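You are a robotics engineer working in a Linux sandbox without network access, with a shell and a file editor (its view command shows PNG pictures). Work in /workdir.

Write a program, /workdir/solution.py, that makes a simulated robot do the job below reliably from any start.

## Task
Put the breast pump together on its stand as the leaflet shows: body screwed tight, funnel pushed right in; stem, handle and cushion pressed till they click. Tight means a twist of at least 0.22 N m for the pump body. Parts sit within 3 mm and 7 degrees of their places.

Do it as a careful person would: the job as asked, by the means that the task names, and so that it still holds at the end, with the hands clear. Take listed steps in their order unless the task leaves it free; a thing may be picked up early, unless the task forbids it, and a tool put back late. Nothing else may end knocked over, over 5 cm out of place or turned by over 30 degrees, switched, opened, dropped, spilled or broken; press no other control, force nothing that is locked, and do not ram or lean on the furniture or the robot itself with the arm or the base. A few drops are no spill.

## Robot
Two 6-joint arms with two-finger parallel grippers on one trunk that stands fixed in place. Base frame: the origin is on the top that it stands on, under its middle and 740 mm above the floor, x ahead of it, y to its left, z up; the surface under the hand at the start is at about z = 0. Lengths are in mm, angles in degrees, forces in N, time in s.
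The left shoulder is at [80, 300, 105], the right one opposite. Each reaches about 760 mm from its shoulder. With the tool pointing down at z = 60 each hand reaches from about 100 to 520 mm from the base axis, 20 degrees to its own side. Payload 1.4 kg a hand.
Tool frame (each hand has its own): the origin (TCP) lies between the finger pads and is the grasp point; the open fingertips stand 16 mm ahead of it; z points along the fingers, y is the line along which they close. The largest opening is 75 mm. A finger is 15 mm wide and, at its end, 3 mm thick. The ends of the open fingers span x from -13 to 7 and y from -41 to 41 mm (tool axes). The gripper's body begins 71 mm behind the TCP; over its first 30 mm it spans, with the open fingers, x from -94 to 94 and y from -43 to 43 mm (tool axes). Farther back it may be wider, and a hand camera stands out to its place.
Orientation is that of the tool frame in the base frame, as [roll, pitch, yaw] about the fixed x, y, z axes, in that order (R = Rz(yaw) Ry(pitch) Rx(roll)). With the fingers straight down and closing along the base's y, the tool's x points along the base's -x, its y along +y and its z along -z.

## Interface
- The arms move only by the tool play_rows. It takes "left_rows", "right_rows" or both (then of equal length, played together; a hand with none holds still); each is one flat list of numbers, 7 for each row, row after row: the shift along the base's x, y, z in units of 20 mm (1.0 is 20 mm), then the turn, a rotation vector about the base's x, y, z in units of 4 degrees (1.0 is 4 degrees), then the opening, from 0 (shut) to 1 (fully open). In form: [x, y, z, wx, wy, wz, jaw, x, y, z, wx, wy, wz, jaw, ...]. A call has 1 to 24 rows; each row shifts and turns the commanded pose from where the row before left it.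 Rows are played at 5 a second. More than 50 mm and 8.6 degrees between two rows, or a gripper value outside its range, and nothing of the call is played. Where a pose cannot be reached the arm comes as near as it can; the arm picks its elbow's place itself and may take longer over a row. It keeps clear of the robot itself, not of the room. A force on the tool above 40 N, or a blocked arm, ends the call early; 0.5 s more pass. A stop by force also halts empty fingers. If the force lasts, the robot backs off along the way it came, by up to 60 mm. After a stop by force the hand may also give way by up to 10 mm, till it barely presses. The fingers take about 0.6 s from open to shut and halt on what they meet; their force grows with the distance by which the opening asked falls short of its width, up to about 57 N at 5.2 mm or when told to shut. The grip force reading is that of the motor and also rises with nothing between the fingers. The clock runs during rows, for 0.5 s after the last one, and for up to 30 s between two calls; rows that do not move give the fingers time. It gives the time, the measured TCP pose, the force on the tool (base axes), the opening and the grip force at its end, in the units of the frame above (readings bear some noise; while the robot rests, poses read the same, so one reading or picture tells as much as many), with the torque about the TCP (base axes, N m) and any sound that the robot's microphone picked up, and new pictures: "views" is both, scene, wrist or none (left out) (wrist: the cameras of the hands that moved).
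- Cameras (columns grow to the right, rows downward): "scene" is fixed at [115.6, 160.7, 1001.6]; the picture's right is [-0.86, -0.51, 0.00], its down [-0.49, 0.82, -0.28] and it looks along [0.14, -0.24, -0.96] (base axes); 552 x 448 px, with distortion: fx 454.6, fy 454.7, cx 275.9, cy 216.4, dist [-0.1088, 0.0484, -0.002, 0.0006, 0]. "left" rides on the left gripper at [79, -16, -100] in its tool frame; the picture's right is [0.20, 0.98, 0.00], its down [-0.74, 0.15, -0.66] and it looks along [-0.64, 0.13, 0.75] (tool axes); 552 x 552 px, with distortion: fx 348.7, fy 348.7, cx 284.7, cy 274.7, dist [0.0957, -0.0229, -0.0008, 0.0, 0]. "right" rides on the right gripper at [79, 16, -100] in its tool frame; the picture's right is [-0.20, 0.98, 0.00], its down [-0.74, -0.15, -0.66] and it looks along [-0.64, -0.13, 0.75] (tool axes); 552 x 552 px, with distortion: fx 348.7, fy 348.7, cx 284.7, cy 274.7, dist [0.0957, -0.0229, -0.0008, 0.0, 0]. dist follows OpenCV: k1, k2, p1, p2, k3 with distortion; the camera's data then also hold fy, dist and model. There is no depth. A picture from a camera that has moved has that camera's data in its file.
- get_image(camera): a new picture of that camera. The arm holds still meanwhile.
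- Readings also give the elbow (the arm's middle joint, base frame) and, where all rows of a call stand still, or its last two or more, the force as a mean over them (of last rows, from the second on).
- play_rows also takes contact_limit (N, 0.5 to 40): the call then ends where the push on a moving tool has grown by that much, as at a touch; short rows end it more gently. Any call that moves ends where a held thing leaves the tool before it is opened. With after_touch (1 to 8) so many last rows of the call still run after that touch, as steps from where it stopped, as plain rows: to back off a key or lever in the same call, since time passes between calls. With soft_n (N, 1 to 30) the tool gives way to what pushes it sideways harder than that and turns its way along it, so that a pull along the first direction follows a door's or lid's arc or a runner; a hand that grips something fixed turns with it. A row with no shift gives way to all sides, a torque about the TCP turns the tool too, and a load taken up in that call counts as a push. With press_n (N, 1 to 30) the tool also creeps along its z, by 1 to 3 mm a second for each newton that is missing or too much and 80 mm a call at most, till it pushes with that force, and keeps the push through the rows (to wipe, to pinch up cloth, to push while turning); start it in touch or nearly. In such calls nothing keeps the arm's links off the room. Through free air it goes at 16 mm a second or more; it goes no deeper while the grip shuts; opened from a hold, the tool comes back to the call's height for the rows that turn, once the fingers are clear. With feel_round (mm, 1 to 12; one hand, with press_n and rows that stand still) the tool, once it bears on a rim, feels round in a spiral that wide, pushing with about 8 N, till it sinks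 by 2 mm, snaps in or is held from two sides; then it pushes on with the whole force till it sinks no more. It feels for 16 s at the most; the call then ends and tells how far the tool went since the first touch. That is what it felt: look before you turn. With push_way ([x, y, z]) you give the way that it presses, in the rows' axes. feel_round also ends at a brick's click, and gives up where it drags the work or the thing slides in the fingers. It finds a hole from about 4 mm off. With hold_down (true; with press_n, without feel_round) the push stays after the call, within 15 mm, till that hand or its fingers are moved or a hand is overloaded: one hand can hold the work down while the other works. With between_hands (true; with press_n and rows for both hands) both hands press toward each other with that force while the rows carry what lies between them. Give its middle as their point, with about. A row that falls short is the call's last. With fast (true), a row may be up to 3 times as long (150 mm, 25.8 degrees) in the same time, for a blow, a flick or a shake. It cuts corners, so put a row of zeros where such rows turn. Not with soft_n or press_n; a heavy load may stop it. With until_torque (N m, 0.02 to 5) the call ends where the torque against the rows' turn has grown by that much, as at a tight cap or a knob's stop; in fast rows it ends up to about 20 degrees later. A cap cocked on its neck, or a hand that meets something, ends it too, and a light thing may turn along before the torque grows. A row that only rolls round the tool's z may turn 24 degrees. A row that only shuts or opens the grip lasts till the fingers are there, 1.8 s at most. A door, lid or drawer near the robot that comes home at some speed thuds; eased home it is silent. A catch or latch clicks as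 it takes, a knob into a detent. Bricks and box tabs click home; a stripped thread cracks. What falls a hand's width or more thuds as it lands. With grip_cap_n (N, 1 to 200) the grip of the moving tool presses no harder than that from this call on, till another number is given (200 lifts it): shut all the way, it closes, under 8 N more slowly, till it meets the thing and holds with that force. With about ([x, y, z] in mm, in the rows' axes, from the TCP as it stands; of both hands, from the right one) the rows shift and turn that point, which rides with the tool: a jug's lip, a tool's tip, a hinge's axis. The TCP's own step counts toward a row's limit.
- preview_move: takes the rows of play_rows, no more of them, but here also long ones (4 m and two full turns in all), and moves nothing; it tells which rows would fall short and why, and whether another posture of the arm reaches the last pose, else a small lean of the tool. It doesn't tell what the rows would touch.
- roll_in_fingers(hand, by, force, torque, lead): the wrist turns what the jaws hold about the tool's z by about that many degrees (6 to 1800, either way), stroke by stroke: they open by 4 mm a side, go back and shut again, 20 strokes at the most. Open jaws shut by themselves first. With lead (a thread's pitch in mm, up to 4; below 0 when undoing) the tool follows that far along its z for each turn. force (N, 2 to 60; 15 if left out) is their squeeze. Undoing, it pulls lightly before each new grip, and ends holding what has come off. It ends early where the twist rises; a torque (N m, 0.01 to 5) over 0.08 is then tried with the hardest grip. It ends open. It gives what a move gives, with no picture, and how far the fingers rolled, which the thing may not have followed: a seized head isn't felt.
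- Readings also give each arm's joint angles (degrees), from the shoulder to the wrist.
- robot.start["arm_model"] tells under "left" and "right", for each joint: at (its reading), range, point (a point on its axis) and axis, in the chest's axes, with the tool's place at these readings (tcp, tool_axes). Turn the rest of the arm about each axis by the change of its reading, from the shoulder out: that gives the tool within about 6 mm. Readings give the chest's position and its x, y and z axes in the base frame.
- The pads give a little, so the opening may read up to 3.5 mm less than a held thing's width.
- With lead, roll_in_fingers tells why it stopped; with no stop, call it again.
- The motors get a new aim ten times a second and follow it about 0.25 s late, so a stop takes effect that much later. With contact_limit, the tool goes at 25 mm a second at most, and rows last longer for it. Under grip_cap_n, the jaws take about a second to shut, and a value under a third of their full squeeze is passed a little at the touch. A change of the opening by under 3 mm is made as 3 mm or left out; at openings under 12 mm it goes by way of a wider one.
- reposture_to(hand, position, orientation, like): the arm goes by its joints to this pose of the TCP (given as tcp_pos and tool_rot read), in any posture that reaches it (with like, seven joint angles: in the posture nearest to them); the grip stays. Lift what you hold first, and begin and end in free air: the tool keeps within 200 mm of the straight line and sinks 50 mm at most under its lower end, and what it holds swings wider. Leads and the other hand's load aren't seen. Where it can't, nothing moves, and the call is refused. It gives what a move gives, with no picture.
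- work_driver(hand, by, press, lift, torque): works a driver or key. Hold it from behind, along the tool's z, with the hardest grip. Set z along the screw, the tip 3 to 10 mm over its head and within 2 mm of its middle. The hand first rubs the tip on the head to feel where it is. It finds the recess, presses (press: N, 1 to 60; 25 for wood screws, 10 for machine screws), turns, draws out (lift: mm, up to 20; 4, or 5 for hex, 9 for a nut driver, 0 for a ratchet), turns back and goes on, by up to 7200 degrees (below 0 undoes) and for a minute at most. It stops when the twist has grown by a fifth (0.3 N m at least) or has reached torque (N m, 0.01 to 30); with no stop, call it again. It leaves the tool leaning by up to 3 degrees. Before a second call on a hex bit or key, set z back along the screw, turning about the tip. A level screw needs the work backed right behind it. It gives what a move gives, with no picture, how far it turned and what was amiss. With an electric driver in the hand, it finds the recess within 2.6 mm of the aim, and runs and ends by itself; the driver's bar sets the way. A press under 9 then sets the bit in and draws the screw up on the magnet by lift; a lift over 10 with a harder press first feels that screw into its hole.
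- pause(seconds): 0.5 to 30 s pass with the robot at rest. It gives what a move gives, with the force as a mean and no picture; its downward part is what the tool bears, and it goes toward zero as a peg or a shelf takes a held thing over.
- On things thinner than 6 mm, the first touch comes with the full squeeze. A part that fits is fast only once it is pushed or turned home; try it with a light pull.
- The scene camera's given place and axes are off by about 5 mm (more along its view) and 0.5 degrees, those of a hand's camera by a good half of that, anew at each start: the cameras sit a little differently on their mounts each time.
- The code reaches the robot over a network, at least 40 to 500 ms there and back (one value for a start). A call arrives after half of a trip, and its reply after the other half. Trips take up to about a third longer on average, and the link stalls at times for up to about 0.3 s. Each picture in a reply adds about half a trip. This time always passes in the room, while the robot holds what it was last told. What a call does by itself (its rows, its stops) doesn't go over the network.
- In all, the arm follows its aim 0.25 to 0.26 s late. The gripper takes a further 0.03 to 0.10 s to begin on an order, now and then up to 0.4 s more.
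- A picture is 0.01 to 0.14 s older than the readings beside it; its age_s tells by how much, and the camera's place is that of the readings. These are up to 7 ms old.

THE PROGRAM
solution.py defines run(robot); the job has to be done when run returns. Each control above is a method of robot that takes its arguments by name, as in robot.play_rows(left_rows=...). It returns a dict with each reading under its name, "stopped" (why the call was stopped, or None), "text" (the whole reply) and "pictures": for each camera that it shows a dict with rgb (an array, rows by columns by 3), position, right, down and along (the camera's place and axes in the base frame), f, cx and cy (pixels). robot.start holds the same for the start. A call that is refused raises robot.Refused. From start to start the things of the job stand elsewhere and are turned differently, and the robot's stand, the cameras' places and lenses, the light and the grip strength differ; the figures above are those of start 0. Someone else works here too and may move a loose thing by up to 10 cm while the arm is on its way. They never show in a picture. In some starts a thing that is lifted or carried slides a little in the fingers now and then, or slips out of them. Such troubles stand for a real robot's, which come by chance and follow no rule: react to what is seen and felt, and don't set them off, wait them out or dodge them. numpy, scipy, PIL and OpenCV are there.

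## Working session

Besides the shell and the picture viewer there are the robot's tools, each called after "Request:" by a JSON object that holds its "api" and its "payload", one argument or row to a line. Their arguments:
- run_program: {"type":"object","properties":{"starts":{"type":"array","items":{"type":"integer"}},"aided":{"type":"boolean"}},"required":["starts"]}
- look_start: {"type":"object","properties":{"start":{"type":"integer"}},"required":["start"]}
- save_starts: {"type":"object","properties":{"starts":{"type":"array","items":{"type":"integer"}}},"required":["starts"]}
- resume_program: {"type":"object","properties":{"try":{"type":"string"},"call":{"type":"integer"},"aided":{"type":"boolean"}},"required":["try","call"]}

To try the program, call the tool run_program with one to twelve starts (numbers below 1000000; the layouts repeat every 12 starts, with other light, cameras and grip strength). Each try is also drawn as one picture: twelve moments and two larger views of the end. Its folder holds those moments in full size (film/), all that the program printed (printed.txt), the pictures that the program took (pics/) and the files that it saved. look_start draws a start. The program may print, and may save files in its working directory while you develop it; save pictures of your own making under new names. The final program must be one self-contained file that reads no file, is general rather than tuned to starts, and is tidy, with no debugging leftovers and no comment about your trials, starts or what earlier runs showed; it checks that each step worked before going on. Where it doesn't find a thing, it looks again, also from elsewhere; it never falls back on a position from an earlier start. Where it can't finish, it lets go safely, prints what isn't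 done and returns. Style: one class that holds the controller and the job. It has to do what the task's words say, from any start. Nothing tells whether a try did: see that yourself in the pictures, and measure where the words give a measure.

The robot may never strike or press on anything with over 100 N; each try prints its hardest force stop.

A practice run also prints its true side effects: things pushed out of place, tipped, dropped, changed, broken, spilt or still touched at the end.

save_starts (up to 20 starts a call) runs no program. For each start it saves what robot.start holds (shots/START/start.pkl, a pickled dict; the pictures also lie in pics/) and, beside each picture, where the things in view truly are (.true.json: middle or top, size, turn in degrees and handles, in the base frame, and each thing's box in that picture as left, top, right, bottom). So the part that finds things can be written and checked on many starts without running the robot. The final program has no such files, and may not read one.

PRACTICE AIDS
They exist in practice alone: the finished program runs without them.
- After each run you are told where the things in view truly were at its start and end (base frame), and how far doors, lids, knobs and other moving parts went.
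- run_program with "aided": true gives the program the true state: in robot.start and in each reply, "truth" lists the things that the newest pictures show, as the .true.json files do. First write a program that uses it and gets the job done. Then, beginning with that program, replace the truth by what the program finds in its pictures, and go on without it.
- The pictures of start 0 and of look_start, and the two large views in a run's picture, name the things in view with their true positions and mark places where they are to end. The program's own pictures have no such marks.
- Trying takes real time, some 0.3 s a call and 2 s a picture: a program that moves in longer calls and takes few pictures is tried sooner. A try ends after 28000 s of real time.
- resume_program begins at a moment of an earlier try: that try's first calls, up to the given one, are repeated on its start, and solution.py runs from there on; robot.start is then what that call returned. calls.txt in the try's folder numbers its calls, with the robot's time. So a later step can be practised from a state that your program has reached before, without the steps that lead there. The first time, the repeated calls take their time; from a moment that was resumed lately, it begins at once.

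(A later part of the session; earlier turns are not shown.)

View /tmp/ends.png

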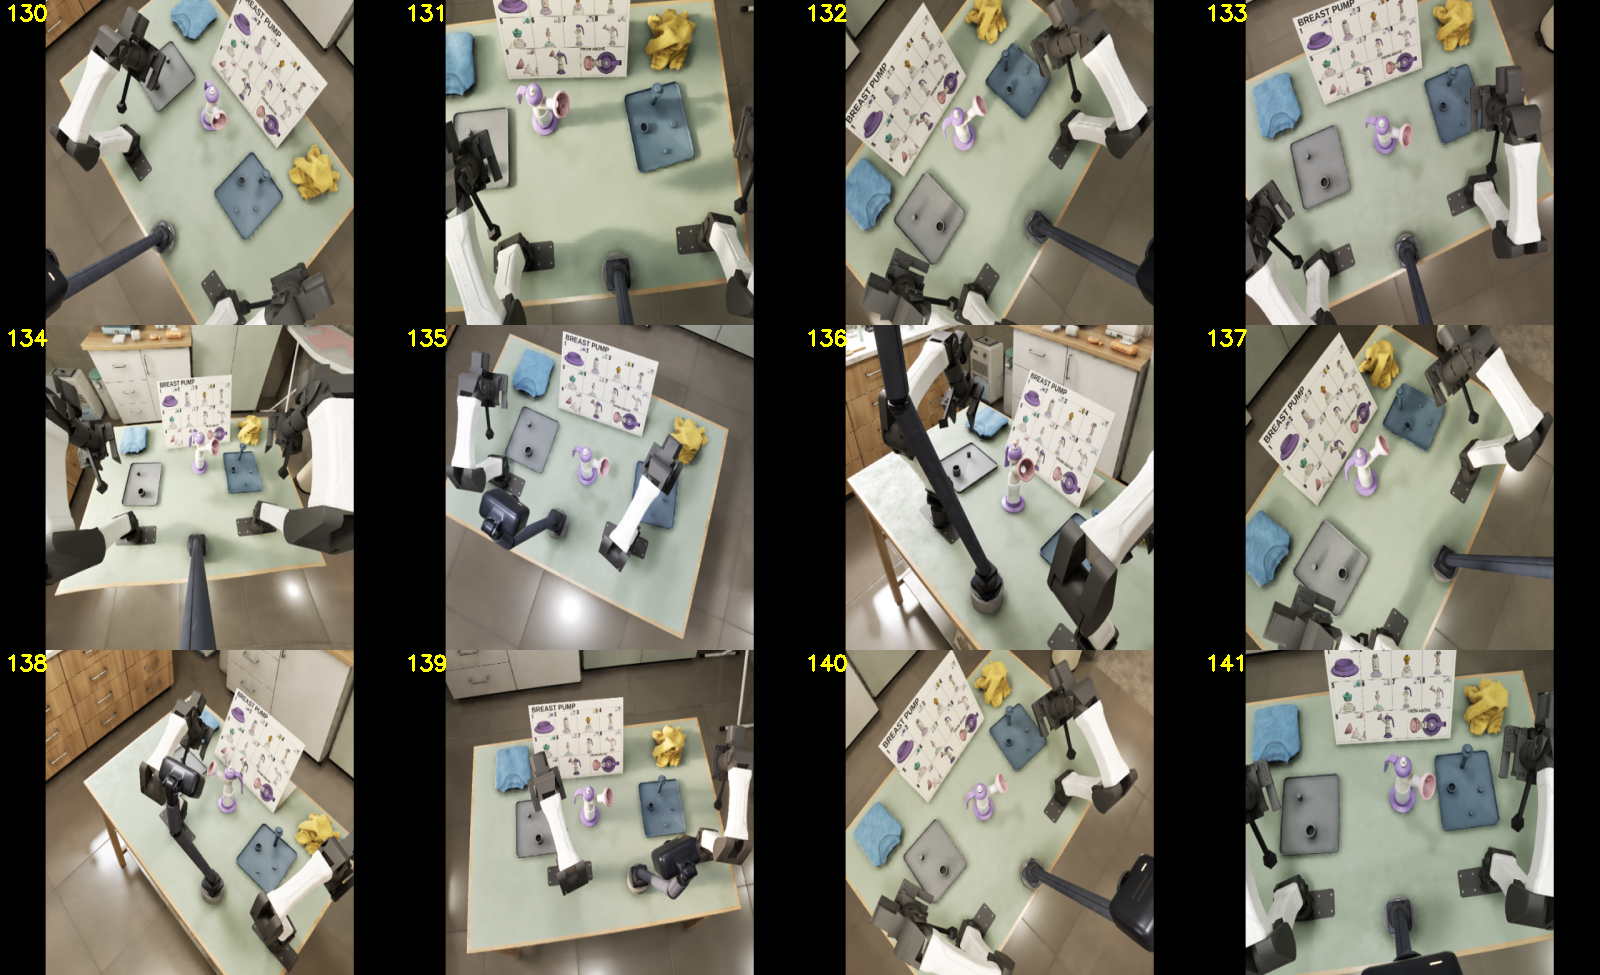

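View /workdir/runs/084_start141/film.png

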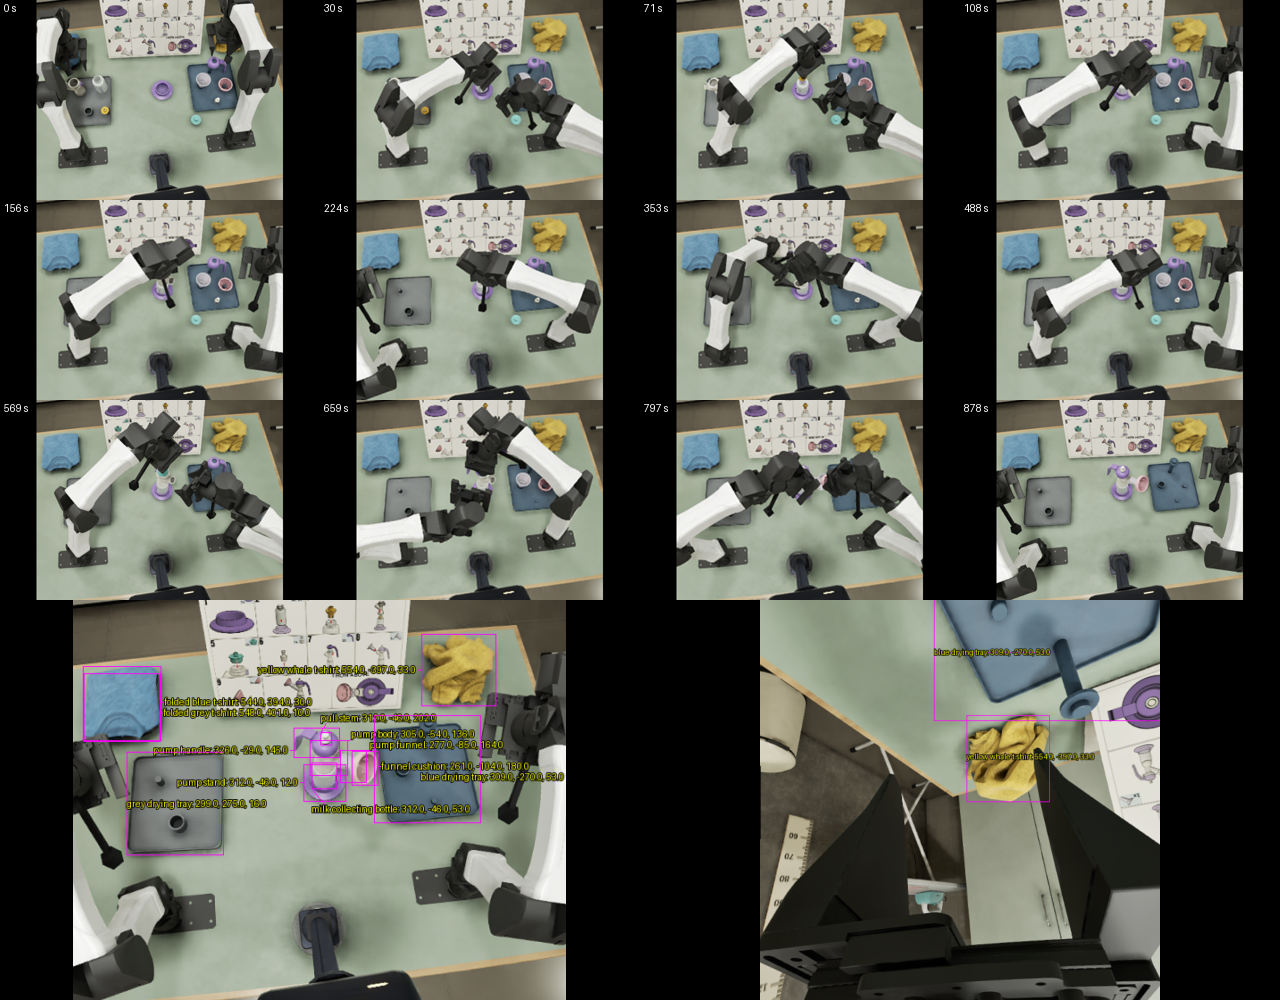

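View /workdir/runs/084_start139/film.png

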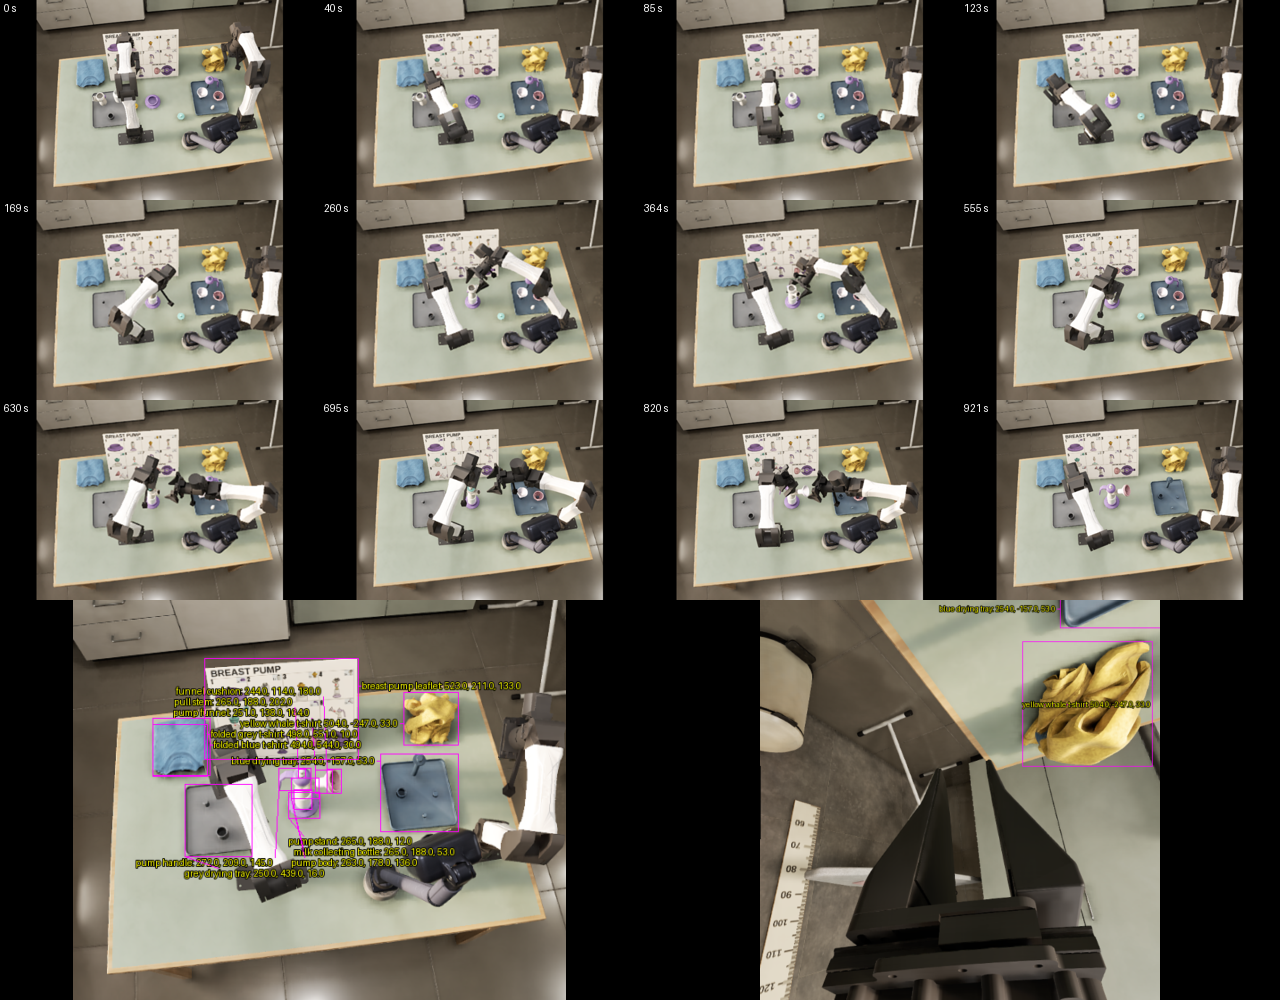

